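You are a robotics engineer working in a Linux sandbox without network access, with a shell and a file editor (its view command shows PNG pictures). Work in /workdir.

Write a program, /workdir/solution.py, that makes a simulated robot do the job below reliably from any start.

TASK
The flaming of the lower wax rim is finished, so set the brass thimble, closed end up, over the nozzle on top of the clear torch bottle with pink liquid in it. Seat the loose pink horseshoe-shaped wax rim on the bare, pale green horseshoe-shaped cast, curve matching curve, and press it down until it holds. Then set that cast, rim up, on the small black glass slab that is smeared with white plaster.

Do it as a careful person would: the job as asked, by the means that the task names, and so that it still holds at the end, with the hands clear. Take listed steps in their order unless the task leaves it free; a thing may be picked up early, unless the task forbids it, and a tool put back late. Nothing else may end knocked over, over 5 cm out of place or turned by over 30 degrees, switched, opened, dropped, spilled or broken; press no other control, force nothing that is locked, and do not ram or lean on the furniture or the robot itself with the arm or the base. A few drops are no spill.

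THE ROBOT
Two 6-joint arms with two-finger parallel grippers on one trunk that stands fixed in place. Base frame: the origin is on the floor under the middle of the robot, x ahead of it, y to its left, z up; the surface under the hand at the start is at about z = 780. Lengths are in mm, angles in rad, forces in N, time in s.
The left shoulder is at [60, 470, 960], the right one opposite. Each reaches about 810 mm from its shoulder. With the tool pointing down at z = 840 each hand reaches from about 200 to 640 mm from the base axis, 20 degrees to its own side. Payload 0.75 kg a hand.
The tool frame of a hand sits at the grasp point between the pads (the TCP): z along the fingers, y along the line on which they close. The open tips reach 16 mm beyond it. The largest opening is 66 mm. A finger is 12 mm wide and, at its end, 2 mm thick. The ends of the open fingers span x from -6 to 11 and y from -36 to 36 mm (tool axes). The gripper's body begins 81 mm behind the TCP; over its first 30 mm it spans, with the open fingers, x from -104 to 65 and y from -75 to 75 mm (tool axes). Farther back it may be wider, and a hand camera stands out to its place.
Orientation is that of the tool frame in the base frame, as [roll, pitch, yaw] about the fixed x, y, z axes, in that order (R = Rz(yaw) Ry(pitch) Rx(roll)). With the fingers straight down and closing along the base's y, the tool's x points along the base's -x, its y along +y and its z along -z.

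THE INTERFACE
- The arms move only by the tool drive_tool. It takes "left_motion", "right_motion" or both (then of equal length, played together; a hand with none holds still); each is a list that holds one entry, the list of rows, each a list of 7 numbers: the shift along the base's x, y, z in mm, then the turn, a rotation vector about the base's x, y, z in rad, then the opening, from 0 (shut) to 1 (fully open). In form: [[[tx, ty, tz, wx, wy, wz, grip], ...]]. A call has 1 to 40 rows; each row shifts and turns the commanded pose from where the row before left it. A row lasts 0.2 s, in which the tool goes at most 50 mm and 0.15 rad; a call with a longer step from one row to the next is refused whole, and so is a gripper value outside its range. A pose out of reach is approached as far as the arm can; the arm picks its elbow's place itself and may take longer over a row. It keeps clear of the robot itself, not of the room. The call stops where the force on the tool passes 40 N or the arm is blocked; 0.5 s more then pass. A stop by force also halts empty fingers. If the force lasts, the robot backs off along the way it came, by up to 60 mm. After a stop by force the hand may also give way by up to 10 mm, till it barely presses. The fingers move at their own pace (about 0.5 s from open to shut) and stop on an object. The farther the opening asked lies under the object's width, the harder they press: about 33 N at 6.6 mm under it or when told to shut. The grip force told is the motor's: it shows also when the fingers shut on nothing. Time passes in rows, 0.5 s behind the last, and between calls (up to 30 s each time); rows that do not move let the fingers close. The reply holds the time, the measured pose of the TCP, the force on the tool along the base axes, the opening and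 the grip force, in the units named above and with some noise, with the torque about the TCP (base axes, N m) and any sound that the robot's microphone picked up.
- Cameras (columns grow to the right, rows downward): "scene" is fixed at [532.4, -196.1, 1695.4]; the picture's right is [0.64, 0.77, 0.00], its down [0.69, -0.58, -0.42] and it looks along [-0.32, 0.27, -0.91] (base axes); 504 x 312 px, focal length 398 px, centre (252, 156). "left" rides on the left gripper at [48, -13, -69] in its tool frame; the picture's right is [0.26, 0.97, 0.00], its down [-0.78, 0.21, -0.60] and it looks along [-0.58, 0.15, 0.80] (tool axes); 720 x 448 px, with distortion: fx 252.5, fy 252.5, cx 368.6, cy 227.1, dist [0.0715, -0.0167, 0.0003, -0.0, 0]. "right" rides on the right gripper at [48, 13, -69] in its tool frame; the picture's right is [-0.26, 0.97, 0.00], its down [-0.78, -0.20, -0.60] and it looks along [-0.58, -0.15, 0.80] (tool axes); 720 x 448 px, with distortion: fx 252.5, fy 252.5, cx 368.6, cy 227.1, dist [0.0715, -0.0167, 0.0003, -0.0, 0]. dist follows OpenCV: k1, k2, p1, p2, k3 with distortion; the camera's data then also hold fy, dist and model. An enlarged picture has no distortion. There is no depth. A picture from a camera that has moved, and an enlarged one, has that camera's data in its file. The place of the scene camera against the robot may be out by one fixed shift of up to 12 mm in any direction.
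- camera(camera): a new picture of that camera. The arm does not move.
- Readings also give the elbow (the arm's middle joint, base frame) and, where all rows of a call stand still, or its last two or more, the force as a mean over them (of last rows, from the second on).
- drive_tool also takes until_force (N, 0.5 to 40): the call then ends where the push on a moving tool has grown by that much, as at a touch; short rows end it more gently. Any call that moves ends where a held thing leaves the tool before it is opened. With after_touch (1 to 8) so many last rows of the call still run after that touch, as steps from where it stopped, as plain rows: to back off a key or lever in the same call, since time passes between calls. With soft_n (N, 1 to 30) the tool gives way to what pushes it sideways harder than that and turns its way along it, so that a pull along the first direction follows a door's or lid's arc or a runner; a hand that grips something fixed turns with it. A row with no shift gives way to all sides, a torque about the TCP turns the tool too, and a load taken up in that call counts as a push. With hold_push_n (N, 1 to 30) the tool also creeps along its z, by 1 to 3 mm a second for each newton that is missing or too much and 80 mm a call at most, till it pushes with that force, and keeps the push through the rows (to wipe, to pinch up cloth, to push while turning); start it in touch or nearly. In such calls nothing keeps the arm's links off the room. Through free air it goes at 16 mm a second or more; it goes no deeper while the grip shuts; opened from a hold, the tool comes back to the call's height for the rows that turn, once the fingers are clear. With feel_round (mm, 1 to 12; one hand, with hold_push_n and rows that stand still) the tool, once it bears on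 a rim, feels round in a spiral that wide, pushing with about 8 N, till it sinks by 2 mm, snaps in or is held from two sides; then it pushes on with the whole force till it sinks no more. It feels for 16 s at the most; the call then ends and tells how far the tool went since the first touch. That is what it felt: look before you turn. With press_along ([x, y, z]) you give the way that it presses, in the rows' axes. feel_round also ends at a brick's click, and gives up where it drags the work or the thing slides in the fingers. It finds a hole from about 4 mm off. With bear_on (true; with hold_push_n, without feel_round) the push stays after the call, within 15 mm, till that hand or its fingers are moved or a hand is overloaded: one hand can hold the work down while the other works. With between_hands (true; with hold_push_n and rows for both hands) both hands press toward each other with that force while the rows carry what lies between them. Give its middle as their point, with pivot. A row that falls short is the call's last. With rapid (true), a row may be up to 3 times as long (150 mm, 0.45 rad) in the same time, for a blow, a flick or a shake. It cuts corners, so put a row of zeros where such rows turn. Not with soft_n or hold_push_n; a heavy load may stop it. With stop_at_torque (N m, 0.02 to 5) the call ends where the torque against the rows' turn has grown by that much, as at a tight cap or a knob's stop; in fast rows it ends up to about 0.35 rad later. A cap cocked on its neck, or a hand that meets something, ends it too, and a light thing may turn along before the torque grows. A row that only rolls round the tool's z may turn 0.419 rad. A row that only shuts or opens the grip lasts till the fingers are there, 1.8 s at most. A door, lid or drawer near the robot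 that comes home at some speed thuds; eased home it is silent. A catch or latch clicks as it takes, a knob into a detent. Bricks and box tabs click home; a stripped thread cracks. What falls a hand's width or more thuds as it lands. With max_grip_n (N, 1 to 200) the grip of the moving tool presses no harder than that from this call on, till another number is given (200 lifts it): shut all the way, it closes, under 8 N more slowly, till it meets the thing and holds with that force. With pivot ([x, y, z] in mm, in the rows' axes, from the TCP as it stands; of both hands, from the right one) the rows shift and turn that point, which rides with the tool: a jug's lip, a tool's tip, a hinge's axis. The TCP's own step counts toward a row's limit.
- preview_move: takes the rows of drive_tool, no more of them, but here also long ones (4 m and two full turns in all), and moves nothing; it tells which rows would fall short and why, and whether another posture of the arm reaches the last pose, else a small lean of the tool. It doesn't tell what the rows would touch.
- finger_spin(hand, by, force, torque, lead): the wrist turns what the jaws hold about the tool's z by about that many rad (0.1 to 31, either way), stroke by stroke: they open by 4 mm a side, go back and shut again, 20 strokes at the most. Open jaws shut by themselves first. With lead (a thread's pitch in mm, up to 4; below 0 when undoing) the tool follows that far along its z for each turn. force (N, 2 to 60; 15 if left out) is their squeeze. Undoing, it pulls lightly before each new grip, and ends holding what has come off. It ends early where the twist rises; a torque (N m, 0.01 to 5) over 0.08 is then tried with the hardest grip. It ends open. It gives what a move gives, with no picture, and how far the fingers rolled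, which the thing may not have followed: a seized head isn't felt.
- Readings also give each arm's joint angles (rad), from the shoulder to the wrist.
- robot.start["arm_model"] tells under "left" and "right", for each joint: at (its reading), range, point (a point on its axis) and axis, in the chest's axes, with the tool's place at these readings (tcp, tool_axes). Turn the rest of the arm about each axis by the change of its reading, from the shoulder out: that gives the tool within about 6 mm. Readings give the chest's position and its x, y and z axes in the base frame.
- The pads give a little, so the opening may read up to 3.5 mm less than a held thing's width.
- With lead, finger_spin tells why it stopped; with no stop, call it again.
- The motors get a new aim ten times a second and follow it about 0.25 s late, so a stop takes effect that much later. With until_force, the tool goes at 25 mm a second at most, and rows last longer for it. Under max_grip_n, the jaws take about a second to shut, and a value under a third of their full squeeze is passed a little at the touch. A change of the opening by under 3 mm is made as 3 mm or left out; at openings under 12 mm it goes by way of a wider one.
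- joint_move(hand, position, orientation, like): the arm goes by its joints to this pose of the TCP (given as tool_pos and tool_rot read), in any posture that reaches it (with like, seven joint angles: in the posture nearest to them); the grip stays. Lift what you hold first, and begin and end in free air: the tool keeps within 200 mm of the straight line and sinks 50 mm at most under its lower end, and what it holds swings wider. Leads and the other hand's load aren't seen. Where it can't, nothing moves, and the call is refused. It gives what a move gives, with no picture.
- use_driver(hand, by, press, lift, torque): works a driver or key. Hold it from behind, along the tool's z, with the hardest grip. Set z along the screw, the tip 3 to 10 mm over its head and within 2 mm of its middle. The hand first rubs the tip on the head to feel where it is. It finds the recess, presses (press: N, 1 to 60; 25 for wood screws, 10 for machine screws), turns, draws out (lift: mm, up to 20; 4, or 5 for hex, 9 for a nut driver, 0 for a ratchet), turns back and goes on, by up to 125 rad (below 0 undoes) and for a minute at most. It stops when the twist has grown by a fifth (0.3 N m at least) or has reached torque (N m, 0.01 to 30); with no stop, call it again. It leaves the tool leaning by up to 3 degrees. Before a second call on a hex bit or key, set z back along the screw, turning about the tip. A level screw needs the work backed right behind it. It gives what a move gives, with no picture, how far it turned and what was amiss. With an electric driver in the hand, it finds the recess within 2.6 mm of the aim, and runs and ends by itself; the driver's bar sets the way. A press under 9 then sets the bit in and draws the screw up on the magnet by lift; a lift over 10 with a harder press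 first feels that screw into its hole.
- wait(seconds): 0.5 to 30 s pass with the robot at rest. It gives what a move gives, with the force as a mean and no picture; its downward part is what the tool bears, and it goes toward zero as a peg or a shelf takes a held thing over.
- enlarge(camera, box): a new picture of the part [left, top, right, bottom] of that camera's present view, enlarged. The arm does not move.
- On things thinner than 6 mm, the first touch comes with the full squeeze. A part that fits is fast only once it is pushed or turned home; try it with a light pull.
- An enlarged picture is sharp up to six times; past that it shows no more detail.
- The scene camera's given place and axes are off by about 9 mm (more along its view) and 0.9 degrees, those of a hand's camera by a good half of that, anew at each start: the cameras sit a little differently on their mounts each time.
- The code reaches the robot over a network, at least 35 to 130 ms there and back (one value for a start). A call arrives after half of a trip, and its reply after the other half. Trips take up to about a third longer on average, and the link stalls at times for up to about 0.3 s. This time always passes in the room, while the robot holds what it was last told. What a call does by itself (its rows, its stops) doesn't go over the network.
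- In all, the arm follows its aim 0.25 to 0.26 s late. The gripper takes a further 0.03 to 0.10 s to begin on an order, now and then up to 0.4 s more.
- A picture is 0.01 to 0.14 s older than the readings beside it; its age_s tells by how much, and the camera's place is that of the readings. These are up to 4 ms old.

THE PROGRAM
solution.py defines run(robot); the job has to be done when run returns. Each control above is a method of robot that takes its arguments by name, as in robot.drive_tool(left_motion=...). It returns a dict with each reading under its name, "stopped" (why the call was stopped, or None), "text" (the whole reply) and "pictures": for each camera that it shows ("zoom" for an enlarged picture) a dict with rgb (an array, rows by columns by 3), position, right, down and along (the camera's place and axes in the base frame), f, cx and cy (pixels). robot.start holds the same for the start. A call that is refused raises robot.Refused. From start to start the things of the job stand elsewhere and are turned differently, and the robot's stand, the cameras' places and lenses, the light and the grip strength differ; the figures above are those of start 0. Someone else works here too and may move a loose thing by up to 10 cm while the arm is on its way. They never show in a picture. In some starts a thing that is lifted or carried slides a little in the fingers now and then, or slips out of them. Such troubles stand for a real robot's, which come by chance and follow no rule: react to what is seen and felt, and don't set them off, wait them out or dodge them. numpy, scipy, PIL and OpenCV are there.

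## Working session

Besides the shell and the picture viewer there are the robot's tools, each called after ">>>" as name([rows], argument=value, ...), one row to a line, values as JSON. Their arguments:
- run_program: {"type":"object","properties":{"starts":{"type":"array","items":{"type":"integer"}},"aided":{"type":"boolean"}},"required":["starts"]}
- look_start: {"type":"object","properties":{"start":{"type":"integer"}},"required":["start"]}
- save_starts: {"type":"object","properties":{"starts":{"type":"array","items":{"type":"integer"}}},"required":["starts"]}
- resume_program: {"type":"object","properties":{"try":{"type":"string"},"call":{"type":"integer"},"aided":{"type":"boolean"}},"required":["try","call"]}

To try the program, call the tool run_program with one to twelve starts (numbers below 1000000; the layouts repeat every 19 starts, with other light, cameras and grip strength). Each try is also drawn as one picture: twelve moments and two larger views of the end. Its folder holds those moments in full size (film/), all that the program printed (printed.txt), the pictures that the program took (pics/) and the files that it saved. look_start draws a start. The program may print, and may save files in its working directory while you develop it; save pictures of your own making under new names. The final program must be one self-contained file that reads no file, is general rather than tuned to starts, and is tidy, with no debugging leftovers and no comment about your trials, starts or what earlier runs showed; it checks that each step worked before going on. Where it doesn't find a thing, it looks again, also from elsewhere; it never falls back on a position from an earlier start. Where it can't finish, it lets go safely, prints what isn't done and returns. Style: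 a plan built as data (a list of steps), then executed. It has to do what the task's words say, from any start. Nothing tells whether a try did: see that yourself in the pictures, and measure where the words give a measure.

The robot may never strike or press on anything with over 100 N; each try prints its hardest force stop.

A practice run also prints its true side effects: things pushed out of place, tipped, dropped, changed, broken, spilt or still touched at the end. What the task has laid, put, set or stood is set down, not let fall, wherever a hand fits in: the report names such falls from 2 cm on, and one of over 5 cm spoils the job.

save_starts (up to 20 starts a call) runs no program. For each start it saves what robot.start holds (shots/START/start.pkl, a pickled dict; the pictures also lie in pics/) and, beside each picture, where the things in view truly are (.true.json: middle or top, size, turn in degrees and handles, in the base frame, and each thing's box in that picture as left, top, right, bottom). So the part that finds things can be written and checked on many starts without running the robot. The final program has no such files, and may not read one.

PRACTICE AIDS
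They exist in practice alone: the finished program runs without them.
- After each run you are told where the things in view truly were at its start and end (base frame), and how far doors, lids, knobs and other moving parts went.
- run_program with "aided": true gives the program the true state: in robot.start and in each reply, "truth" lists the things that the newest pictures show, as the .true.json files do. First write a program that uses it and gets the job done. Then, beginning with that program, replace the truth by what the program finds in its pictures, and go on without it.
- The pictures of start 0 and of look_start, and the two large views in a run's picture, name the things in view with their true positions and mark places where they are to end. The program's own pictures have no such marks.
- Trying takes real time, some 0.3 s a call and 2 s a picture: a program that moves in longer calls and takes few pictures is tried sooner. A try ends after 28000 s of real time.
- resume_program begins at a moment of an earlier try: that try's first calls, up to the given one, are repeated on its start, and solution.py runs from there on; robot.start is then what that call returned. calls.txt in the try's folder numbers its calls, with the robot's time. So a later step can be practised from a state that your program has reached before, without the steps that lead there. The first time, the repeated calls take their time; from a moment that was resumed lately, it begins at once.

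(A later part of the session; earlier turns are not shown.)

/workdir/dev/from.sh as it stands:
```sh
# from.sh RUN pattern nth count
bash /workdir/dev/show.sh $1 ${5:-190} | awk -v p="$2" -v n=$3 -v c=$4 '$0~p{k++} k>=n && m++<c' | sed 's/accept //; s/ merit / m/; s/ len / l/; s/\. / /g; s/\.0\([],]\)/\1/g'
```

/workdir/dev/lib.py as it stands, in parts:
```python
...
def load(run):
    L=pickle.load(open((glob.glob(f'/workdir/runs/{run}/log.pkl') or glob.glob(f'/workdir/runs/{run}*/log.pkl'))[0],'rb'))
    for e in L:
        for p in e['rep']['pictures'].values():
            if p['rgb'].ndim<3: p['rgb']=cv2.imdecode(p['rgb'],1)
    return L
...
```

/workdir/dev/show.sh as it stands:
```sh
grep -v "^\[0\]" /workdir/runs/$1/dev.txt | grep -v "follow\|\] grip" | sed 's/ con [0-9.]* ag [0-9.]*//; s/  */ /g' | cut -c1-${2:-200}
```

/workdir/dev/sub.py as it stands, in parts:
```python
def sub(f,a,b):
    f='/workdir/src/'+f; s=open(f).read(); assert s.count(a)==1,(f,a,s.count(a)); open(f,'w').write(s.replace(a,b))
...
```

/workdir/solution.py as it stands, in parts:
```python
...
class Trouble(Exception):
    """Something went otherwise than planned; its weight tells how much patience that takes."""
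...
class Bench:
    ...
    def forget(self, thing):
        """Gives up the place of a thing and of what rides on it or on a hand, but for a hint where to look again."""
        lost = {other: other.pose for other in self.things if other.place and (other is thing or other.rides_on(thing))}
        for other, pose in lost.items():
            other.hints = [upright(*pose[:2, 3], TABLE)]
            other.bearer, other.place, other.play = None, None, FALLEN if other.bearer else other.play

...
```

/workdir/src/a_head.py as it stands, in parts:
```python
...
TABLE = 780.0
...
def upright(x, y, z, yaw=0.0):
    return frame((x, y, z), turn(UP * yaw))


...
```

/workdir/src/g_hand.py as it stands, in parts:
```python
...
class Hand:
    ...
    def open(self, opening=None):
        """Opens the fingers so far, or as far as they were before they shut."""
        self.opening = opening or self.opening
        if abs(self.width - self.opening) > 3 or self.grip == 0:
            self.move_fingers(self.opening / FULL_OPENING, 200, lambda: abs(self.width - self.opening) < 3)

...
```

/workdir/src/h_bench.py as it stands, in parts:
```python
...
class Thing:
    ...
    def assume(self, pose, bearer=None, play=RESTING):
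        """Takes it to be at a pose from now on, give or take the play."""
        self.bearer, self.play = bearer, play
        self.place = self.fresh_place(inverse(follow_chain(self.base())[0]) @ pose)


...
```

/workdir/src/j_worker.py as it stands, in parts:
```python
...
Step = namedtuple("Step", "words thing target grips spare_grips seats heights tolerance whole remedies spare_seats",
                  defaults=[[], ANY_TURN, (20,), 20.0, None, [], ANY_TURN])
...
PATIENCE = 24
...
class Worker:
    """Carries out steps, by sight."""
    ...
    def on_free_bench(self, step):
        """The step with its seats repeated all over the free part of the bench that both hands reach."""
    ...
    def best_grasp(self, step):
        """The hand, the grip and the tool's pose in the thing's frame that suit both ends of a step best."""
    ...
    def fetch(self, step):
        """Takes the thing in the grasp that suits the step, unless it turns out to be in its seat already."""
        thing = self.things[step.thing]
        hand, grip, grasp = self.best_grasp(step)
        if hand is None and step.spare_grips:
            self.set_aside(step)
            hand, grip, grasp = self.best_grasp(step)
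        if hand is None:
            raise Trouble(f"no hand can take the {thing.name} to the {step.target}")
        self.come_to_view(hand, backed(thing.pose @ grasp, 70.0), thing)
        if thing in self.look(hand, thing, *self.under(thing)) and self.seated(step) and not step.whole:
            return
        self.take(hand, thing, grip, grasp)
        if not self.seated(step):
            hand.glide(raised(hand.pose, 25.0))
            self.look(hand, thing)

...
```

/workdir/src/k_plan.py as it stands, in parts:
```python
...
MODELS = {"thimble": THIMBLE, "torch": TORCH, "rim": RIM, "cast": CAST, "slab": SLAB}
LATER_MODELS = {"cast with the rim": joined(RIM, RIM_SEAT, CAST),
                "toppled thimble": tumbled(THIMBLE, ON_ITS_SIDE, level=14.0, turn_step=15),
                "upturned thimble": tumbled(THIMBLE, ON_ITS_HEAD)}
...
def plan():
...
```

```bash
cd /workdir; for r in runs/02[3457]_*; do echo -n "$(basename $r): "; grep -h "touch 0" $r/dev.txt | sed 's/.*touch 0 \(\[[^]]*\]\).*/\1/; s/  */ /g' | tr '\n' ' '; echo; done; sed -n '/^\[66\]/,/^\[71\]/p' runs/027_start3/dev.txt | grep follow
```

```text
023_start0: [ 0.2 0.1 -0.8] [-0.5 -0.8 0.7] [-0.5 -0.3 1. ] [1.6 1.7 1.7] [1. 0.2 1.6] 
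023_start12: [ 1.2 -0.1 1.3] [-0.5 0.9 0.6] [-0.5 -0.3 0.2] [0.1 1.1 1.1] 
023_start16: [0. 0.8 1.2] [ 0.8 -1. 5.6] [ 1.1 -0.1 6. ] [-0.9 -1.4 7.3] [ 1.4 -2. 6.8] [ 1.5 -2.5 7.5] [ 0.1 -1.8 6.8] [ 1.3 -2.6 7. ] [ 1.8 -0.8 7.2] [ 1.6 -2.2 7.4] [-0.2 -1.8 7.1] [ 0.6 -0.6 6.3] [-0.4 -1.3 5.5] [-0.4 0.5 0.4] 
023_start18: [-0.9 -1.8 1.7] [0.4 0.9 1.1] [-0.2 0.9 -0. ] [-0.6 -0.2 2.1] 
023_start2: [-1.3 -0.1 0.8] [-0.2 0.8 0.5] [-0.2 0.2 -0.3] [ 1.4 -0.5 3.7] 
023_start21: [1.5 1. 4.3] [0.6 0.3 1.2] [-0.1 1.3 0.9] [-0. 1. 2.5] 
023_start23: [-1. -0.4 0.5] [-0.4 0.8 0.9] [-1.2 0.4 0. ] [-0.2 -0.7 2.2] 
023_start25: [-1.3 0.5 5.1] [-0.6 -0.2 1.6] [-0. 0.5 1.6] [-1.6 0.1 0.5] [-1.2 0.8 0.7] 
023_start26: [-0.5 0.5 2.2] [ 1.5 -0. 5.5] [ 3.3 -0.6 8. ] [1.1 0.1 7.7] [ 3.1 -0.7 7.5] [ 2.5 -0.6 7.5] [ 1.5 -0.7 7.3] [ 1.6 -1.8 7.5] [ 1.7 -1.4 7.2] [ 2.1 -0.6 6.9] [ 0.7 -1.1 7.5] [ 1.1 -1.4 7.6] [ 1.3 -1.3 7.2] [ 1.2 -0.1 0.9] 
023_start27: [ 0.4 -0.2 1.1] [ 0.9 -1.5 2.1] [-1. 1.3 2.7] 
023_start5: [-0.1 -0.3 0.1] [-0.9 0.1 -0.6] [ 0. 1. -0.4] [0.4 1. 1. ] [0.4 1.1 1. ] [ 0.9 -0.5 1.2] 
023_start7: [-0.5 0.7 1.9] [ 2.1 -0.4 3.3] [ 0.4 -0.4 2.1] [1.1 1.3 2.9] 
024_start0: [-1.2 -0.3 1.1] [0.3 0.1 1.3] [-0. -0. 1.5] [-0.6 0.1 1.4] 
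024_start12: [-0.2 0.4 1. ] [ 0.3 -0.2 1.8] [-0.6 0.3 0.6] [0.2 0.1 0.8] 
024_start16: [0.1 2.3 4. ] [-0.2 -0.1 0.7] [-1.1 -0.1 -0.3] [-1. -0.5 0.2] 
024_start18: [ 0.6 -0.4 1.2] [ 0.9 -0.6 1.4] [0.9 0.5 0.1] [-1. 1.3 1.7] 
024_start2: 
024_start21: [0.6 0. 1.2] [-0.9 0.8 -0.8] [-0.1 -0.4 -0.8] [ 0.7 -0.8 0.6] [0.3 0.1 0.7] [-0.6 -0.6 -0.1] [ 1.4 -0.8 1.8] 
024_start23: [ 1.1 -2. 0.3] [-1. -0.1 0. ] [-1.5 -0.1 -0.1] [-0.1 0.4 0.9] 
024_start25: [-0.7 1. 3.9] [-1.1 0.7 0.1] [-0.5 0.4 0.2] [-0.1 -0.7 0.6] 
024_start26: [-0.4 -0.1 1.4] [-0.1 0.3 1.1] [-0.3 0.5 -0.1] [-0.3 0.5 0.4] 
024_start27: [ 0.5 -0.9 1. ] [-0.4 0.8 0.8] [-1.6 2.4 -0.2] [-0.6 -0.5 1.1] 
024_start5: [-0.7 0.4 0.1] [-0.4 0.4 -0.1] [-0.4 2. -0.1] [-1.7 1. 0.7] 
024_start7: [-1.4 -1.5 1.5] [0.9 2.4 1.1] [-0.4 -0.3 0.8] [ 0.1 0.2 -0.3] [-0.1 1.1 0.6] 
025_start0: [-2.1 -0.1 0.8] [-0.3 -0.2 1.2] [-1.3 0.5 0.8] [-0.2 -0.7 0.9] 
025_start12: [-0.7 0.3 1.5] [-0.4 -0. 1.6] [-1.2 -0.2 1.6] [0.8 2.5 1.1] 
025_start16: [0.3 0.1 0.8] [1.1 0.5 1.4] [-0.2 2.1 0.2] [-0.3 0.5 0.2] 
025_start18: [-0.5 -2.3 1.9] [0.3 0.8 2. ] [0.1 0.5 0.8] [-0.1 1.3 2.2] 
025_start2: [-0.5 0.7 1.3] [0.1 0.4 0.4] [-0.4 1.6 -0.3] [-1.2 2. 0.9] 
025_start21: [-1. 1.2 1.1] [-0.2 -0.6 0.6] [ 0.4 -0.6 0.8] [-0.1 -0.3 1.9] 
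025_start25: [ 0.5 -0.6 3.2] [-0.1 0.9 0.7] [-1.1 1. -0.5] [-0.7 -0.4 0.1] [-0.5 -1.6 0.2] 
025_start26: [-0.2 0.6 1.8] [-0.7 -0.4 1.7] [-0.1 -0.6 0.5] [-0.4 -0.6 0.2] [-0.4 -0. 1.4] 
025_start28: [ 1.1 -2.4 1.6] [-1.2 0.6 1. ] [-1.6 1.5 0.1] [-0.4 0.6 0.6] 
025_start5: [-0.9 1.3 0.3] [-1. 0.2 -0.8] [-1.4 0.9 -0.3] [-0.7 0.3 0.6] 
027_start0: [-0.9 -0.2 1.1] 
027_start22: [0.2 1.4 0.5] [ 0.2 -0.3 1.6] 
027_start29: 
027_start3: [-0.5 -0. 0.4] [-3. 2.1 1.6] 
027_start4: [ 1.4 -1.6 0.4] [-1.2 0.5 0.4] 
027_start9: 
[67] follow right 2 [  2.5  13.4  36.4  -1.2 -37.5   0.7] [ 2.5 -3.9  4.7 -6.5 -5.4  6.3] [-0.2  0.2  1. ]
[69] follow right 6 [  0.9  18.5  31.   13.9 -41.9 -13. ] [ 5.5 -4.9  3.8  2.4 -3.1 -7.9] [-2.9  2.2  1.7]
```

```bash
cd /workdir/dev; export OMP_NUM_THREADS=1; cat lib.py | head -20; cat > t_near.py <<'E'
from lib import *
import lib
lib.LOG=lambda *a:None
class Fake:
    def __init__(s,start): s.start=start
w=Worker(Fake(pickle.load(open(f'/workdir/shots/10/start.pkl','rb'))),{**MODELS,**LATER_MODELS})
w.things['torch'].assume(upright(401,-193,TABLE)); w.things['rim'].assume(upright(344,20,TABLE)); w.things['slab'].assume(upright(469,158,TABLE))
t=w.things['toppled thimble']; rem=plan()[0].remedies[1]
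base=rem.spare_grips[0]
V={'now':[base],
 'lean':[base._replace(leans=(0,.3,-.3,.6,-.6,.8))],
 'lean+44':[base._replace(leans=(0,.3,-.3,.6,-.6,.8),opening=44.)],
 'lean+44+off':[base._replace(leans=(0,.3,-.3,.6,-.6,.8),opening=44.,holds=[(p+[dx,0,0],h) for p,h in base.holds for dx in (0,8,-8)])]}
rng=np.random.default_rng(0)
cases=[(369,-148,-96.7)]+[(401+r*math.cos(a),-193+r*math.sin(a),rng.uniform(0,360)) for r,a in zip(rng.uniform(48,110,30),rng.uniform(0,6.28,30))]
for k,g in V.items():
    s=''
    for x,y,yaw in cases:
        t.assume(upright(x,y,TABLE,math.radians(yaw)))
        s+='+' if w.best_grasp(w.on_free_bench(Step('',rem.thing,'bench',rem.grips+g,seats=rem.spare_seats)))[0] else '.'
    print(k.ljust(14),s,s.count('+'))
print([round(math.hypot(x-401,y+193)) for x,y,_ in cases])
E
python3 t_near.py
```

```text
import glob,pickle,sys,time,json
exec(''.join(open(f).read() for f in sorted(glob.glob('/workdir/src/[a-y]*.py'))))
np.set_printoptions(precision=2,suppress=True,linewidth=220)
def load(run):
    L=pickle.load(open((glob.glob(f'/workdir/runs/{run}/log.pkl') or glob.glob(f'/workdir/runs/{run}*/log.pkl'))[0],'rb'))
    for e in L:
        for p in e['rep']['pictures'].values():
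            if p['rgb'].ndim<3: p['rgb']=cv2.imdecode(p['rgb'],1)
    return L
def rpose(s,h): return frame(s[h+'_tool_pos'],Rotation.from_euler('xyz',s[h+'_tool_rot']).as_matrix())
def sheet(ims,cols,size,out='/workdir/dev/m.png'):
    o=[]
    for m in ims:
        m=np.clip(m,0,255).astype('u1'); m=m if m.ndim==3 else np.dstack([m]*3)
        s=min(size[0]/m.shape[1],size[1]/m.shape[0]); m=cv2.resize(m,(int(m.shape[1]*s),int(m.shape[0]*s)),interpolation=cv2.INTER_AREA)
        o.append(np.pad(m[...,::-1],((0,size[1]-m.shape[0]),(0,size[0]-m.shape[1]),(0,0))))
    while len(o)%cols: o.append(o[0]*0)
    cv2.imwrite(out,np.vstack([np.hstack(o[r:r+cols]) for r in range(0,len(o),cols)]))
STARTS=[1,3,4,7,8,12,14,16]
now            ......+.+....+.+.++....+.+.+++. 11
lean           ......+.+....+.+.++....+.+.+++. 11
lean+44        ......+.+....+.+.++....+.+.+++. 11
lean+44+off    ......+.++...+.+.++.+..+.+.++++ 14
[55, 87, 65, 51, 49, 98, 105, 86, 93, 82, 106, 99, 48, 101, 50, 93, 59, 102, 82, 67, 74, 50, 56, 90, 88, 86, 72, 110, 109, 91, 88]
```

```bash
cd /workdir/dev; cat sub.py; cp -r ../src src_v5; python3 - <<'E'
from sub import *
sub('j_worker.py','''        if hand is None:
            raise Trouble(f"no hand can take the {thing.name} to the {step.target}")
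''','''        if hand is None:
            self.bench.forget(thing)
            raise Trouble(f"no hand can take the {thing.name} to the {step.target}", PATIENCE // 6)
''')
E
cd ..; bash dev/mk.sh; grep -n "no hand can take" solution.py; cat dev/rel.py
```

```text
def sub(f,a,b):
    f='/workdir/src/'+f; s=open(f).read(); assert s.count(a)==1,(f,a,s.count(a)); open(f,'w').write(s.replace(a,b))
def between(f,a,b,new):
    f='/workdir/src/'+f; s=open(f).read(); i=s.index(a); j=s.index(b,i) if b else len(s); open(f,'w').write(s[:i]+new+s[j:])
1386:            raise Trouble(f"no hand can take the {thing.name} to the {step.target}", PATIENCE // 6)
import sys,glob,re,numpy as np
for d in sorted(sum([glob.glob(f'/workdir/runs/{a}*') for a in sys.argv[1:]],[]),key=lambda d:(d.split('_')[0],int(d.split('start')[1]))):
    out=[];cur=None
    for l in open(d+'/dev.txt'):
        l=re.sub(' +',' ',l)
        if ' width ' in l: cur=[]; out.append((l.split()[2],cur))
        if 'left the tool' in l and 'STOP' in l and cur is not None: cur.append('SLIP'); cur=None
        if 'touch 0' in l: cur=None
        m=re.search(r'accept v\d+ (.*) (left|right) merit .* rel \[(.*?)\] miss \[(.*?)\]',l)
        if m and cur is not None: cur.append((m[1],np.array(m[3].split(),float),np.array(m[4].split(),float)))
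    s=''
    for w,c in out:
        v=[x for x in c if x!='SLIP']
        if v: s+=f' | {v[0][0][:4]} w{w} z {v[0][1][2]:.0f} d{np.round(v[-1][1]-v[0][1]).astype(int)}'.replace('  ',' ')+(' SLIP' if 'SLIP' in [x for x in c if isinstance(x,str)] else '')
    print(d.split('/')[-1],s)
```

>>> run_program(starts=[114,115,116,117,118,119,120,121,122,123,124,125])

```text
start 114: the program ran to its end; ended at 112 s after 84 calls; force stops 0; side effects: none; picture: runs/028_start114/film.png
truly, at the start (base frame, mm): tall snuffing thimble middle [325.0, -228.0, 797.0], turned -34.0 degrees; torch head middle [473.0, -75.0, 916.0], turned 21.0 degrees; lower jaw cast middle [295.0, 145.0, 791.0], turned -15.0 degrees; mixing slab middle [476.0, 79.0, 782.0], turned 144.0 degrees; lower wax rim middle [344.0, 20.0, 790.0], turned -90.0 degrees; alcohol torch middle [473.0, -75.0, 843.0], turned 21.0 degrees; plaster lump middle [434.0, 79.0, 789.0], turned 147.0 degrees; hot rim plate middle [570.0, -134.0, 789.0], turned -87.0 degrees; sponge middle [555.0, -350.0, 796.0]
truly, at the end (base frame, mm): tall snuffing thimble middle [471.0, -76.0, 926.0], turned 96.0 degrees; torch head middle [473.0, -75.0, 916.0], turned 21.0 degrees; lower jaw cast middle [505.0, 78.0, 796.0], turned 65.0 degrees; mixing slab middle [476.0, 79.0, 782.0], turned 144.0 degrees; alcohol torch middle [473.0, -75.0, 843.0], turned 21.0 degrees; sponge middle [555.0, -350.0, 796.0]; plaster lump middle [434.0, 79.0, 789.0], turned 147.0 degrees
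truly, parts that move: curing box door turns from 0 (shut) to 115 (open) degrees: 0 at the start, 0 to 0 on the way, 0 at the end; start button slides from 0 (shut) to 3 (open) mm: -0 at the start, -0 to -0 on the way, -0 at the end; tooth box lid turns from 0 (shut) to 170 (open) degrees: -0 at the start, -0 to -0 on the way, -0 at the end; tooth box lid turns from 0 (shut) to 170 (open) degrees: -0 at the start, -0 to -0 on the way, -0 at the end; tooth box lid turns from 0 (shut) to 170 (open) degrees: -0 at the start, -0 to -0 on the way, -0 at the end; pliers handle turns from 0 (shut) to -22 (open) degrees: 0 at the start, 0 to 0 on the way, 0 at the end

start 115: the program ran to its end; ended at 119 s after 92 calls; force stops 0; side effects: none; picture: runs/028_start115/film.png
truly, at the start (base frame, mm): tall snuffing thimble middle [406.0, -63.0, 797.0], turned 179.0 degrees; torch head middle [523.0, 46.0, 916.0], turned 26.0 degrees; lower jaw cast middle [321.0, 214.0, 791.0], turned 102.0 degrees; mixing slab middle [527.0, 168.0, 782.0], turned -154.0 degrees; lower wax rim middle [394.0, 70.0, 790.0], turned -90.0 degrees; alcohol torch middle [523.0, 46.0, 843.0], turned 26.0 degrees; plaster lump middle [507.0, 130.0, 789.0], turned -151.0 degrees; hot rim plate middle [620.0, -84.0, 789.0], turned -87.0 degrees
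truly, at the end (base frame, mm): tall snuffing thimble middle [524.0, 47.0, 926.0], turned 168.0 degrees; torch head middle [523.0, 46.0, 916.0], turned 26.0 degrees; lower jaw cast middle [551.0, 176.0, 796.0], turned 57.0 degrees; mixing slab middle [527.0, 168.0, 782.0], turned -154.0 degrees; plaster lump middle [507.0, 130.0, 789.0], turned -151.0 degrees; lower wax rim middle [556.0, 173.0, 809.0], turned 57.0 degrees; sponge middle [605.0, -300.0, 796.0]
truly, parts that move: curing box door turns from 0 (shut) to 115 (open) degrees: 0 at the start, 0 to 0 on the way, 0 at the end; tooth box lid turns from 0 (shut) to 170 (open) degrees: -0 at the start, -0 to -0 on the way, -0 at the end; tooth box lid turns from 0 (shut) to 170 (open) degrees: -0 at the start, -0 to -0 on the way, -0 at the end; tooth box lid turns from 0 (shut) to 170 (open) degrees: -0 at the start, -0 to -0 on the way, -0 at the end; tooth box lid turns from 0 (shut) to 170 (open) degrees: -0 at the start, -0 to -0 on the way, -0 at the end; tooth box lid turns from 0 (shut) to 170 (open) degrees: -0 at the start, -0 to -0 on the way, -0 at the end; pliers handle turns from 0 (shut) to -22 (open) degrees: 0 at the start, 0 to 0 on the way, 0 at the end

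start 116: the program ran to its end; ended at 112 s after 93 calls; force stops 0; side effects: none; picture: runs/028_start116/film.png
truly, at the start (base frame, mm): tall snuffing thimble middle [437.0, 7.0, 797.0], turned 104.0 degrees; torch head middle [351.0, -140.0, 916.0], turned 95.0 degrees; lower jaw cast middle [334.0, 252.0, 791.0], turned 36.0 degrees; mixing slab middle [468.0, 109.0, 782.0], turned 80.0 degrees; alcohol torch middle [351.0, -140.0, 843.0], turned 95.0 degrees; plaster lump middle [449.0, 147.0, 789.0], turned 83.0 degrees; lower wax rim middle [344.0, 20.0, 790.0], turned -90.0 degrees; wax stick middle [679.0, 243.0, 785.0], turned -117.0 degrees; wax spatula middle [684.0, 280.0, 790.0], turned -130.0 degrees; cream note middle [737.0, 470.0, 1015.0], its own corners [[740.0, 502.0, 981.0], [736.0, 444.0, 971.0], [737.0, 436.0, 1051.0], [737.0, 497.0, 1053.0]], 9% lying open; wax stick middle [694.0, 239.0, 786.0], turned -120.0 degrees; spirit lamp middle [703.0, 364.0, 802.0], turned -90.0 degrees; hot rim plate middle [570.0, -134.0, 789.0], turned -87.0 degrees; brass filler cap middle [726.0, 341.0, 806.0], turned -90.0 degrees; kitchen timer middle [785.0, 85.0, 1065.0], turned -90.0 degrees; pliers handle middle [732.0, 249.0, 784.0], turned to 0.0 degrees (shut 0.0, open -22.0)
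truly, at the end (base frame, mm): tall snuffing thimble middle [351.0, -140.0, 926.0], turned 44.0 degrees; torch head middle [351.0, -140.0, 916.0], turned 95.0 degrees; lower jaw cast middle [478.0, 84.0, 796.0], turned 35.0 degrees; mixing slab middle [468.0, 109.0, 782.0], turned 80.0 degrees; alcohol torch middle [351.0, -140.0, 843.0], turned 95.0 degrees; plaster lump middle [449.0, 147.0, 789.0], turned 83.0 degrees; sponge middle [555.0, -350.0, 796.0]; lower wax rim middle [481.0, 80.0, 809.0], turned 35.0 degrees
truly, parts that move: pliers handle turns from 0 (shut) to -22 (open) degrees: 0 at the start, 0 to 0 on the way, 0 at the end; tooth box lid turns from 0 (shut) to 170 (open) degrees: -0 at the start, -0 to -0 on the way, -0 at the end; tooth box lid turns from 0 (shut) to 170 (open) degrees: -0 at the start, -0 to -0 on the way, -0 at the end; tooth box lid turns from 0 (shut) to 170 (open) degrees: -0 at the start, -0 to -0 on the way, -0 at the end; curing box door turns from 0 (shut) to 115 (open) degrees: 0 at the start, 0 to 0 on the way, 0 at the end; tooth box lid turns from 0 (shut) to 170 (open) degrees: -0 at the start, -0 to -0 on the way, -0 at the end

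start 117: the program ran to its end; ended at 80 s after 64 calls; force stops 0; side effects: none; picture: runs/028_start117/film.png
truly, at the start (base frame, mm): tall snuffing thimble middle [314.0, -157.0, 797.0], turned -54.0 degrees; torch head middle [441.0, -11.0, 916.0], turned 86.0 degrees; lower jaw cast middle [347.0, 173.0, 791.0], turned -15.0 degrees; mixing slab middle [490.0, 117.0, 782.0], turned -38.0 degrees; alcohol torch middle [441.0, -11.0, 843.0], turned 86.0 degrees; lower wax rim middle [344.0, 20.0, 790.0], turned -90.0 degrees; plaster lump middle [532.0, 116.0, 789.0], turned -35.0 degrees; hot rim plate middle [570.0, -134.0, 789.0], turned -87.0 degrees
truly, at the end (base frame, mm): tall snuffing thimble middle [440.0, -11.0, 926.0], turned 51.0 degrees; torch head middle [441.0, -11.0, 916.0], turned 86.0 degrees; lower jaw cast middle [347.0, 173.0, 791.0], turned -15.0 degrees; mixing slab middle [490.0, 117.0, 782.0], turned -38.0 degrees; sponge middle [555.0, -350.0, 796.0]; lower wax rim middle [381.0, 22.0, 790.0], turned -79.0 degrees; alcohol torch middle [441.0, -11.0, 843.0], turned 86.0 degrees
truly, parts that move: tooth box lid turns from 0 (shut) to 170 (open) degrees: -0 at the start, -0 to -0 on the way, -0 at the end; tooth box lid turns from 0 (shut) to 170 (open) degrees: -0 at the start, -0 to -0 on the way, -0 at the end; tooth box lid turns from 0 (shut) to 170 (open) degrees: -0 at the start, -0 to -0 on the way, -0 at the end; tooth box lid turns from 0 (shut) to 170 (open) degrees: -0 at the start, -0 to -0 on the way, -0 at the end
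the fingers missed the rim
no hand can take the rim to the bench
no hand can take the rim to the bench
no hand can take the rim to the bench
no hand can take the rim to the bench
no hand can take the rim to the bench
no hand can take the rim to the bench
Not done: seat the rim on the cast and press it until it holds
Not done: set the cast on the slab

start 118: the program ran to its end; ended at 121 s after 89 calls; force stops 0; side effects: none; picture: runs/028_start118/film.png
truly, at the start (base frame, mm): tall snuffing thimble middle [381.0, -140.0, 797.0], turned 137.0 degrees; torch head middle [442.0, -58.0, 916.0], turned 113.0 degrees; lower jaw cast middle [359.0, 186.0, 791.0], turned -112.0 degrees; mixing slab middle [509.0, 83.0, 782.0], turned 101.0 degrees; lower wax rim middle [344.0, 20.0, 790.0], turned -90.0 degrees; plaster lump middle [478.0, 112.0, 789.0], turned 104.0 degrees; alcohol torch middle [442.0, -58.0, 843.0], turned 113.0 degrees; hot rim plate middle [570.0, -134.0, 789.0], turned -87.0 degrees
truly, at the end (base frame, mm): tall snuffing thimble middle [439.0, -59.0, 926.0], turned 96.0 degrees; torch head middle [442.0, -58.0, 916.0], turned 113.0 degrees; lower jaw cast middle [523.0, 63.0, 796.0], turned 41.0 degrees; mixing slab middle [509.0, 83.0, 782.0], turned 101.0 degrees; alcohol torch middle [442.0, -58.0, 843.0], turned 113.0 degrees; sponge middle [555.0, -350.0, 796.0]; plaster lump middle [478.0, 112.0, 789.0], turned 104.0 degrees
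truly, parts that move: curing box door turns from 0 (shut) to 115 (open) degrees: 0 at the start, 0 to 0 on the way, 0 at the end; start button slides from 0 (shut) to 3 (open) mm: -0 at the start, -0 to -0 on the way, -0 at the end; tooth box lid turns from 0 (shut) to 170 (open) degrees: -0 at the start, -0 to -0 on the way, -0 at the end; tooth box lid turns from 0 (shut) to 170 (open) degrees: -0 at the start, -0 to -0 on the way, -0 at the end; tooth box lid turns from 0 (shut) to 170 (open) degrees: -0 at the start, -0 to -0 on the way, -0 at the end; tooth box lid turns from 0 (shut) to 170 (open) degrees: -0 at the start, -0 to -0 on the way, -0 at the end; pliers handle turns from 0 (shut) to -22 (open) degrees: 0 at the start, 0 to 0 on the way, 0 at the end

start 119: the program ran to its end; ended at 110 s after 89 calls; force stops 0; side effects: none; picture: runs/028_start119/film.png
truly, at the start (base frame, mm): tall snuffing thimble middle [251.0, -69.0, 797.0], turned -23.0 degrees; torch head middle [466.0, -72.0, 916.0], turned -44.0 degrees; lower jaw cast middle [287.0, 270.0, 791.0], turned -82.0 degrees; mixing slab middle [474.0, 124.0, 782.0], turned 29.0 degrees; alcohol torch middle [466.0, -72.0, 843.0], turned -44.0 degrees; lower wax rim middle [344.0, 70.0, 790.0], turned -90.0 degrees; plaster lump middle [492.0, 163.0, 789.0], turned 32.0 degrees; hot rim plate middle [570.0, -84.0, 789.0], turned -87.0 degrees; wax stick middle [679.0, 293.0, 785.0], turned -117.0 degrees; wax spatula middle [684.0, 330.0, 790.0], turned -130.0 degrees; wax stick middle [694.0, 289.0, 786.0], turned -120.0 degrees; dial middle [785.0, 135.0, 1096.0], turned to 0.0 degrees (shut 0.0, open 355.0); kitchen timer middle [785.0, 135.0, 1065.0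], turned -90.0 degrees; cream note middle [737.0, 520.0, 1015.0], its own corners [[740.0, 552.0, 981.0], [736.0, 494.0, 971.0], [737.0, 486.0, 1051.0], [737.0, 547.0, 1053.0]], 9% lying open
truly, at the end (base frame, mm): tall snuffing thimble middle [463.0, -73.0, 926.0], turned -128.0 degrees; torch head middle [466.0, -72.0, 916.0], turned -44.0 degrees; lower jaw cast middle [451.0, 109.0, 796.0], turned -136.0 degrees; mixing slab middle [474.0, 124.0, 782.0], turned 30.0 degrees; lower wax rim middle [447.0, 112.0, 809.0], turned -136.0 degrees; plaster lump middle [492.0, 163.0, 789.0], turned 33.0 degrees; alcohol torch middle [466.0, -72.0, 843.0], turned -44.0 degrees; sponge middle [555.0, -300.0, 796.0]
truly, parts that move: dial turns from 0 (shut) to 355 (open) degrees: 0 at the start, 0 to 0 on the way, 0 at the end; curing box door turns from 0 (shut) to 115 (open) degrees: 0 at the start, 0 to 0 on the way, 0 at the end; start button slides from 0 (shut) to 3 (open) mm: -0 at the start, -0 to -0 on the way, -0 at the end; tooth box lid turns from 0 (shut) to 170 (open) degrees: -0 at the start, -0 to -0 on the way, -0 at the end; tooth box lid turns from 0 (shut) to 170 (open) degrees: -0 at the start, -0 to -0 on the way, -0 at the end; tooth box lid turns from 0 (shut) to 170 (open) degrees: -0 at the start, -0 to -0 on the way, -0 at the end; tooth box lid turns from 0 (shut) to 170 (open) degrees: -0 at the start, -0 to -0 on the way, -0 at the end; pliers handle turns from 0 (shut) to -22 (open) degrees: 0 at the start, 0 to 0 on the way, 0 at the end

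start 120: the program ran to its end; ended at 138 s after 109 calls; force stops 0; side effects: none; picture: runs/028_start120/film.png
truly, at the start (base frame, mm): tall snuffing thimble middle [279.0, 17.0, 797.0], turned -81.0 degrees; torch head middle [480.0, -85.0, 916.0], turned -172.0 degrees; lower jaw cast middle [362.0, 164.0, 791.0], turned 142.0 degrees; mixing slab middle [505.0, 125.0, 782.0], turned 33.0 degrees; lower wax rim middle [344.0, 20.0, 790.0], turned -90.0 degrees; alcohol torch middle [480.0, -85.0, 843.0], turned -172.0 degrees; hot rim plate middle [570.0, -134.0, 789.0], turned -87.0 degrees; plaster lump middle [520.0, 164.0, 789.0], turned 36.0 degrees
truly, at the end (base frame, mm): tall snuffing thimble middle [479.0, -86.0, 926.0], turned -36.0 degrees; torch head middle [480.0, -85.0, 916.0], turned -172.0 degrees; lower jaw cast middle [482.0, 109.0, 796.0], turned -133.0 degrees; mixing slab middle [505.0, 125.0, 782.0], turned 33.0 degrees; sponge middle [555.0, -350.0, 796.0]; alcohol torch middle [480.0, -85.0, 843.0], turned -172.0 degrees; lower wax rim middle [478.0, 112.0, 809.0], turned -133.0 degrees; plaster lump middle [520.0, 164.0, 789.0], turned 36.0 degrees
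truly, parts that move: dial turns from 0 (shut) to 355 (open) degrees: 0 at the start, 0 to 0 on the way, 0 at the end; curing box door turns from 0 (shut) to 115 (open) degrees: 0 at the start, 0 to 0 on the way, 0 at the end; tooth box lid turns from 0 (shut) to 170 (open) degrees: -0 at the start, -0 to -0 on the way, -0 at the end; tooth box lid turns from 0 (shut) to 170 (open) degrees: -0 at the start, -0 to -0 on the way, -0 at the end; tooth box lid turns from 0 (shut) to 170 (open) degrees: -0 at the start, -0 to -0 on the way, -0 at the end; tooth box lid turns from 0 (shut) to 170 (open) degrees: -0 at the start, -0 to -0 on the way, -0 at the end; tooth box lid turns from 0 (shut) to 170 (open) degrees: -0 at the start, -0 to -0 on the way, -0 at the end; pliers handle turns from 0 (shut) to -22 (open) degrees: 0 at the start, 0 to 0 on the way, 0 at the end

start 121: the program ran to its end; ended at 160 s after 133 calls; force stops 0; side effects: none; picture: runs/028_start121/film.png
truly, at the start (base frame, mm): tall snuffing thimble middle [319.0, -154.0, 797.0], turned -77.0 degrees; torch head middle [406.0, -32.0, 916.0], turned -10.0 degrees; lower jaw cast middle [404.0, 286.0, 791.0], turned 50.0 degrees; mixing slab middle [518.0, 140.0, 782.0], turned 68.0 degrees; alcohol torch middle [406.0, -32.0, 843.0], turned -10.0 degrees; lower wax rim middle [394.0, 70.0, 790.0], turned -90.0 degrees; plaster lump middle [507.0, 181.0, 789.0], turned 71.0 degrees; hot rim plate middle [620.0, -84.0, 789.0], turned -87.0 degrees
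truly, at the end (base frame, mm): tall snuffing thimble middle [405.0, -32.0, 926.0], turned -144.0 degrees; torch head middle [406.0, -32.0, 916.0], turned -10.0 degrees; lower jaw cast middle [520.0, 107.0, 796.0], turned 39.0 degrees; mixing slab middle [518.0, 140.0, 782.0], turned 68.0 degrees; plaster lump middle [507.0, 181.0, 789.0], turned 71.0 degrees; alcohol torch middle [406.0, -32.0, 843.0], turned -10.0 degrees; lower wax rim middle [523.0, 103.0, 809.0], turned 38.0 degrees
truly, parts that move: kitchen scale tare button slides from 0 (shut) to 2 (open) mm: -0 at the start, -0 to -0 on the way, -0 at the end; middle drawer slides from 0 (shut) to 320 (open) mm: 0 at the start, 0 to 0 on the way, 0 at the end; curing box door turns from 0 (shut) to 115 (open) degrees: 0 at the start, 0 to 0 on the way, 0 at the end; tooth box lid turns from 0 (shut) to 170 (open) degrees: -0 at the start, -0 to -0 on the way, -0 at the end; tooth box lid turns from 0 (shut) to 170 (open) degrees: -0 at the start, -0 to -0 on the way, -0 at the end; tooth box lid turns from 0 (shut) to 170 (open) degrees: -0 at the start, -0 to -0 on the way, -0 at the end; pliers handle turns from 0 (shut) to -22 (open) degrees: 0 at the start, 0 to 0 on the way, 0 at the end; tooth box lid turns from 0 (shut) to 170 (open) degrees: -0 at the start, -0 to -0 on the way, -0 at the end
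the thimble is not where it was

start 122: the program ran to its end; ended at 126 s after 101 calls; force stops 0; side effects: none; picture: runs/028_start122/film.png
truly, at the start (base frame, mm): tall snuffing thimble middle [340.0, -263.0, 797.0], turned 153.0 degrees; torch head middle [406.0, -211.0, 916.0], turned 79.0 degrees; lower jaw cast middle [302.0, 124.0, 791.0], turned 140.0 degrees; mixing slab middle [496.0, 133.0, 782.0], turned -96.0 degrees; alcohol torch middle [406.0, -211.0, 843.0], turned 79.0 degrees; lower wax rim middle [344.0, -30.0, 790.0], turned -90.0 degrees; plaster lump middle [518.0, 96.0, 789.0], turned -93.0 degrees; hot rim plate middle [570.0, -184.0, 789.0], turned -87.0 degrees; sponge middle [555.0, -400.0, 796.0]
truly, at the end (base frame, mm): tall snuffing thimble middle [404.0, -211.0, 926.0], turned -172.0 degrees; torch head middle [406.0, -211.0, 916.0], turned 79.0 degrees; lower jaw cast middle [487.0, 164.0, 796.0], turned -125.0 degrees; mixing slab middle [496.0, 133.0, 782.0], turned -96.0 degrees; alcohol torch middle [406.0, -211.0, 843.0], turned 79.0 degrees; lower wax rim middle [483.0, 167.0, 809.0], turned -126.0 degrees; sponge middle [555.0, -400.0, 796.0]; hot rim plate middle [570.0, -184.0, 789.0], turned -87.0 degrees
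truly, parts that move: kitchen scale tare button slides from 0 (shut) to 2 (open) mm: -0 at the start, -0 to -0 on the way, -0 at the end; curing box door turns from 0 (shut) to 115 (open) degrees: 0 at the start, 0 to 0 on the way, 0 at the end; start button slides from 0 (shut) to 3 (open) mm: -0 at the start, -0 to -0 on the way, -0 at the end; tooth box lid turns from 0 (shut) to 170 (open) degrees: -0 at the start, -0 to -0 on the way, -0 at the end; pliers handle turns from 0 (shut) to -22 (open) degrees: 0 at the start, 0 to 0 on the way, 0 at the end
the thimble is not where it was

start 123: the program ran to its end; ended at 138 s after 110 calls; force stops 0; side effects: none; picture: runs/028_start123/film.png
truly, at the start (base frame, mm): tall snuffing thimble middle [275.0, -106.0, 797.0], turned -95.0 degrees; torch head middle [426.0, -127.0, 916.0], turned -97.0 degrees; lower jaw cast middle [336.0, 253.0, 791.0], turned -27.0 degrees; mixing slab middle [482.0, 77.0, 782.0], turned 146.0 degrees; alcohol torch middle [426.0, -127.0, 843.0], turned -97.0 degrees; lower wax rim middle [344.0, 20.0, 790.0], turned -90.0 degrees; plaster lump middle [440.0, 75.0, 789.0], turned 149.0 degrees; hot rim plate middle [570.0, -134.0, 789.0], turned -87.0 degrees; sponge middle [555.0, -350.0, 796.0]
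truly, at the end (base frame, mm): tall snuffing thimble middle [426.0, -129.0, 926.0], turned -17.0 degrees; torch head middle [426.0, -127.0, 916.0], turned -97.0 degrees; lower jaw cast middle [503.0, 79.0, 796.0], turned -138.0 degrees; mixing slab middle [482.0, 77.0, 782.0], turned 146.0 degrees; alcohol torch middle [426.0, -127.0, 843.0], turned -97.0 degrees; sponge middle [555.0, -350.0, 796.0]; plaster lump middle [440.0, 75.0, 789.0], turned 149.0 degrees; lower wax rim middle [500.0, 83.0, 809.0], turned -139.0 degrees
truly, parts that move: curing box door turns from 0 (shut) to 115 (open) degrees: 0 at the start, 0 to 0 on the way, 0 at the end; middle drawer slides from 0 (shut) to 320 (open) mm: 0 at the start, 0 to 0 on the way, 0 at the end; start button slides from 0 (shut) to 3 (open) mm: -0 at the start, -0 to -0 on the way, -0 at the end; tooth box lid turns from 0 (shut) to 170 (open) degrees: -0 at the start, -0 to -0 on the way, -0 at the end; tooth box lid turns from 0 (shut) to 170 (open) degrees: -0 at the start, -0 to -0 on the way, -0 at the end; tooth box lid turns from 0 (shut) to 170 (open) degrees: -0 at the start, -0 to -0 on the way, -0 at the end; pliers handle turns from 0 (shut) to -22 (open) degrees: 0 at the start, 0 to 0 on the way, 0 at the end
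the thimble is not where it was
stopped in row 5 (left hand): the held thing left the tool; the commanded pose is now the measured one

start 124: the program ran to its end; ended at 110 s after 89 calls; force stops 0; side effects: none; picture: runs/028_start124/film.png
truly, at the start (base frame, mm): tall snuffing thimble middle [372.0, -84.0, 797.0], turned 132.0 degrees; torch head middle [401.0, -193.0, 916.0], turned 62.0 degrees; lower jaw cast middle [318.0, 251.0, 791.0], turned -13.0 degrees; mixing slab middle [469.0, 158.0, 782.0], turned 137.0 degrees; plaster lump middle [427.0, 163.0, 789.0], turned 140.0 degrees; alcohol torch middle [401.0, -193.0, 843.0], turned 62.0 degrees; lower wax rim middle [344.0, 20.0, 790.0], turned -90.0 degrees; hot rim plate middle [570.0, -134.0, 789.0], turned -87.0 degrees
truly, at the end (base frame, mm): tall snuffing thimble middle [400.0, -192.0, 926.0], turned 111.0 degrees; torch head middle [401.0, -193.0, 916.0], turned 62.0 degrees; lower jaw cast middle [495.0, 150.0, 796.0], turned 62.0 degrees; mixing slab middle [469.0, 158.0, 782.0], turned 137.0 degrees; alcohol torch middle [401.0, -193.0, 843.0], turned 62.0 degrees; plaster lump middle [427.0, 163.0, 789.0], turned 140.0 degrees; lower wax rim middle [499.0, 148.0, 809.0], turned 62.0 degrees; sponge middle [555.0, -350.0, 796.0]
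truly, parts that move: curing box door turns from 0 (shut) to 115 (open) degrees: 0 at the start, 0 to 0 on the way, 0 at the end; tooth box lid turns from 0 (shut) to 170 (open) degrees: -0 at the start, -0 to -0 on the way, -0 at the end; tooth box lid turns from 0 (shut) to 170 (open) degrees: -0 at the start, -0 to -0 on the way, -0 at the end; tooth box lid turns from 0 (shut) to 170 (open) degrees: -0 at the start, -0 to -0 on the way, -0 at the end; start button slides from 0 (shut) to 3 (open) mm: -0 at the start, -0 to -0 on the way, -0 at the end; pliers handle turns from 0 (shut) to -22 (open) degrees: 0 at the start, 0 to 0 on the way, 0 at the end

start 125: the program ran to its end; ended at 103 s after 87 calls; force stops 0; side effects: none; picture: runs/028_start125/film.png
truly, at the start (base frame, mm): tall snuffing thimble middle [340.0, -172.0, 797.0], turned 47.0 degrees; torch head middle [427.0, -108.0, 916.0], turned -47.0 degrees; lower jaw cast middle [421.0, 217.0, 791.0], turned 177.0 degrees; mixing slab middle [484.0, 62.0, 782.0], turned -120.0 degrees; alcohol torch middle [427.0, -108.0, 843.0], turned -47.0 degrees; lower wax rim middle [344.0, 20.0, 790.0], turned -90.0 degrees; plaster lump middle [489.0, 20.0, 789.0], turned -117.0 degrees; hot rim plate middle [570.0, -134.0, 789.0], turned -87.0 degrees
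truly, at the end (base frame, mm): tall snuffing thimble middle [426.0, -108.0, 926.0], turned 105.0 degrees; torch head middle [427.0, -108.0, 916.0], turned -47.0 degrees; lower jaw cast middle [488.0, 92.0, 796.0], turned -150.0 degrees; mixing slab middle [484.0, 62.0, 782.0], turned -120.0 degrees; alcohol torch middle [427.0, -108.0, 843.0], turned -47.0 degrees; sponge middle [555.0, -350.0, 796.0]; lower wax rim middle [486.0, 96.0, 809.0], turned -150.0 degrees
truly, parts that move: curing box door turns from 0 (shut) to 115 (open) degrees: 0 at the start, 0 to 0 on the way, 0 at the end; tooth box lid turns from 0 (shut) to 170 (open) degrees: -0 at the start, -0 to -0 on the way, -0 at the end; start button slides from 0 (shut) to 3 (open) mm: -0 at the start, -0 to -0 on the way, -0 at the end; tooth box lid turns from 0 (shut) to 170 (open) degrees: -0 at the start, -0 to -0 on the way, -0 at the end; tooth box lid turns from 0 (shut) to 170 (open) degrees: -0 at the start, -0 to -0 on the way, -0 at the end; tooth box lid turns from 0 (shut) to 170 (open) degrees: -0 at the start, -0 to -0 on the way, -0 at the end; pliers handle turns from 0 (shut) to -22 (open) degrees: 0 at the start, 0 to 0 on the way, 0 at the end
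```

```bash
cd /workdir; python3 dev/sum.py 028 | cut -c1-400; python3 dev/rel.py 028; bash dev/from.sh 028_start117 grasp 2 32
```

```text
028_start114 [3]v008 rim merit 0.51; [3]v009 rim merit 0.66; [4]v012 cast merit 0.65; [47] SNAP
028_start115 [54] SNAP; [55]v046 rim sur 7
028_start116 [3]v009 rim merit 0.65; [19]v021 thimble sur 13; [49] SNAP
028_start117 [3]v009 rim merit 0.54; [36] T: the fingers missed the rim; [43]v034 rej rim right 0.03; [43]v035 rim merit 0.52; relay; relay; [43] T: no hand can take the rim to the bench; [47]v037 rej rim right 0.03; [47]v038 rim merit 0.53; relay; relay; [47] T: no hand can take the rim to the bench; [51]v040 rej rim right 0.22; [51]v041 rim merit 0.55; relay; relay; [51] T: no hand can take the 
028_start118 [3]v008 rim merit 0.60; [49] SNAP
028_start119 [3]v009 rim merit 0.60; [47] SNAP
028_start120 [2]v005 torch merit 0.45; [17]v021 torch sur 9; [57] SNAP; [92]v075 thimble sur 9; [93]v076 cast with the rim sur 8; [97]v079 rej cast with the rim scene 0.59; [101]v081 rej thimble left 0.00
028_start121 [21]v015 rej thimble right 0.00; [21] T: the thimble is not where it was; [25]v016 rej thimble scene 0.61; [26]v017 rej upturned thimble scene 0.40; [31]v019 rej upturned thimble left 0.00; [31]v020 rej upturned thimble right 0.07; [46]v027 thimble sur 11; [55]v036 torch sur 6; relay; [93]v052 rim sur 6; [99] SNAP
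028_start122 [3]v008 rim merit 0.61; [3]v009 rim merit 0.66; [8]v016 rej thimble right 0.00; [8] T: the thimble is not where it was; [12]v018 rej thimble left 0.00; [66] SNAP
028_start123 [3]v009 rim merit 0.64; [8]v016 rej thimble right 0.00; [8] T: the thimble is not where it was; [12]v018 rej thimble left 0.00; [12]v019 rej thimble right 0.00; [57] SNAP; [77] STOP stopped in row 5 (left hand): the held thing left the tool; the commanded pose is now the measured o; [77] T: stopped in row 5 (left hand): the held thing left the tool; the commanded pose is now the measu
028_start124 [3]v008 rim merit 0.63; [41]v036 rim sur 18; [50] SNAP; [83]v067 cast with the rim sur 6; [88]v071 thimble sur 8
028_start125 [3]v009 rim merit 0.55; [39]v034 rim sur 15; [45] SNAP
028_start114  | thim w28.40 z 24 d[0 1 0] | rim w51.90 z 22 d[0 0 0] | cast w52.50 z 38 d[0 0 0]
028_start115  | thim w28.60 z 24 d[0 0 0] | rim w53.00 z 25 d[ 0 0 -1] | cast w52.80 z 38 d[0 0 0]
028_start116  | thim w28.10 z 25 d[1 0 2] | rim w52.90 z 27 d[0 0 0] | cast w52.40 z 39 d[1 0 0]
028_start117  | thim w28.40 z 24 d[0 0 0]
028_start118  | thim w28.30 z 24 d[0 0 0] | rim w50.70 z 24 d[0 0 0] | cast w53.00 z 40 d[0 0 0]
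028_start119  | thim w28.60 z 25 d[0 0 0] | rim w51.50 z 24 d[0 0 0] | cast w51.80 z 38 d[0 0 0]
028_start120  | thim w28.10 z 27 d[0 0 0] | rim w52.50 z 24 d[ 7 0 -2] | cast w51.10 z 38 d[0 0 1]
028_start121  | thim w28.10 z 27 d[2 0 1] | rim w16.50 z 27 d[0 0 0] | rim w52.90 z 27 d[1 1 0] | cast w53.50 z 37 d[0 0 0]
028_start122  | thim w28.30 z 24 d[0 0 0] | rim w50.90 z 22 d[ 0 0 -1] | cast w51.60 z 39 d[0 0 0]
028_start123  | thim w28.20 z 24 d[0 0 0] | rim w52.00 z 25 d[0 0 0] | cast w51.20 z 36 d[0 0 0] SLIP | cast w52.20 z 35 d[0 0 0]
028_start124  | thim w28.80 z 26 d[0 0 0] | rim w51.50 z 23 d[-2 2 -1] | cast w53.40 z 40 d[0 0 0]
028_start125  | thim w28.60 z 25 d[0 0 0] | rim w51.80 z 24 d[-1 -1 0] | cast w52.30 z 37 d[0 0 0]
[27] grasp 0.87 ('left', 66, array([ 32.2, -0.5, -47 ]))
[27] view rim [0 0 0.] 461.99 503.93
[27] route right 0 2.32 26.86 100.00
[28] route left 0 24.47 100.00 49.47
[30] v030 rim left m0.98 l354 sur 1.11 at [345.3 16.8 790.5] yaw -90.9 tilt 0.1
[32] v031 rim left m0.99 l384 sur 0.88 at [345.7 16.8 790.5] yaw -90.9 tilt 0.2
[32] align [ 0.6 -1.3 -1.1 0.3 -0.1 -0.1]
[34] v032 rim left m0.98 l385 sur 0.99 at [345.8 16.8 790.5] yaw -90.9 tilt 0.2
[34] align [ 0.3 -0.4 0.2 -0.3 0.3 -0 ]
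[36] width 14.00 0.00
[36] TROUBLE the fingers missed the rim
[42] candidate rim left 0.19 0.57 [382.5 19.1]
[43] v033 rim left m0.99 l389 sur 0.23 at [383.7 18.5 789.4] yaw -79.4 tilt 0.4
[43] reject v034 rim right m0.03 l1
[43] v035 rim scene m0.52 l500 sur 3.72 at [382 17.8 789.5] yaw -79.6 tilt 0.8
[43] grasp inf None
[43] grasp inf None
[43] TROUBLE no hand can take the rim to the bench
[46] candidate rim left 0.21 0.59 [380.6 19.1]
[47] v036 rim left m0.99 l389 sur 0.26 at [382.3 17.8 789.3] yaw -79.4 tilt 0.6
[47] reject v037 rim right m0.03 l1
[47] v038 rim scene m0.53 l489 sur 3.51 at [381.7 17.6 789.4] yaw -79.6 tilt 0.9
[47] grasp inf None
[47] grasp inf None
[47] TROUBLE no hand can take the rim to the bench
[50] candidate rim left 0.20 0.58 [380.4 18.7]
[51] v039 rim left m0.98 l391 sur 0.26 at [381.9 17.7 789.3] yaw -79.4 tilt 0.7
[51] reject v040 rim right m0.22 l87
[51] v041 rim scene m0.55 l490 sur 3.04 at [381.6 17.6 789.4] yaw -79.7 tilt 0.9
[51] grasp inf None
[51] grasp inf None
[51] TROUBLE no hand can take the rim to the bench
```

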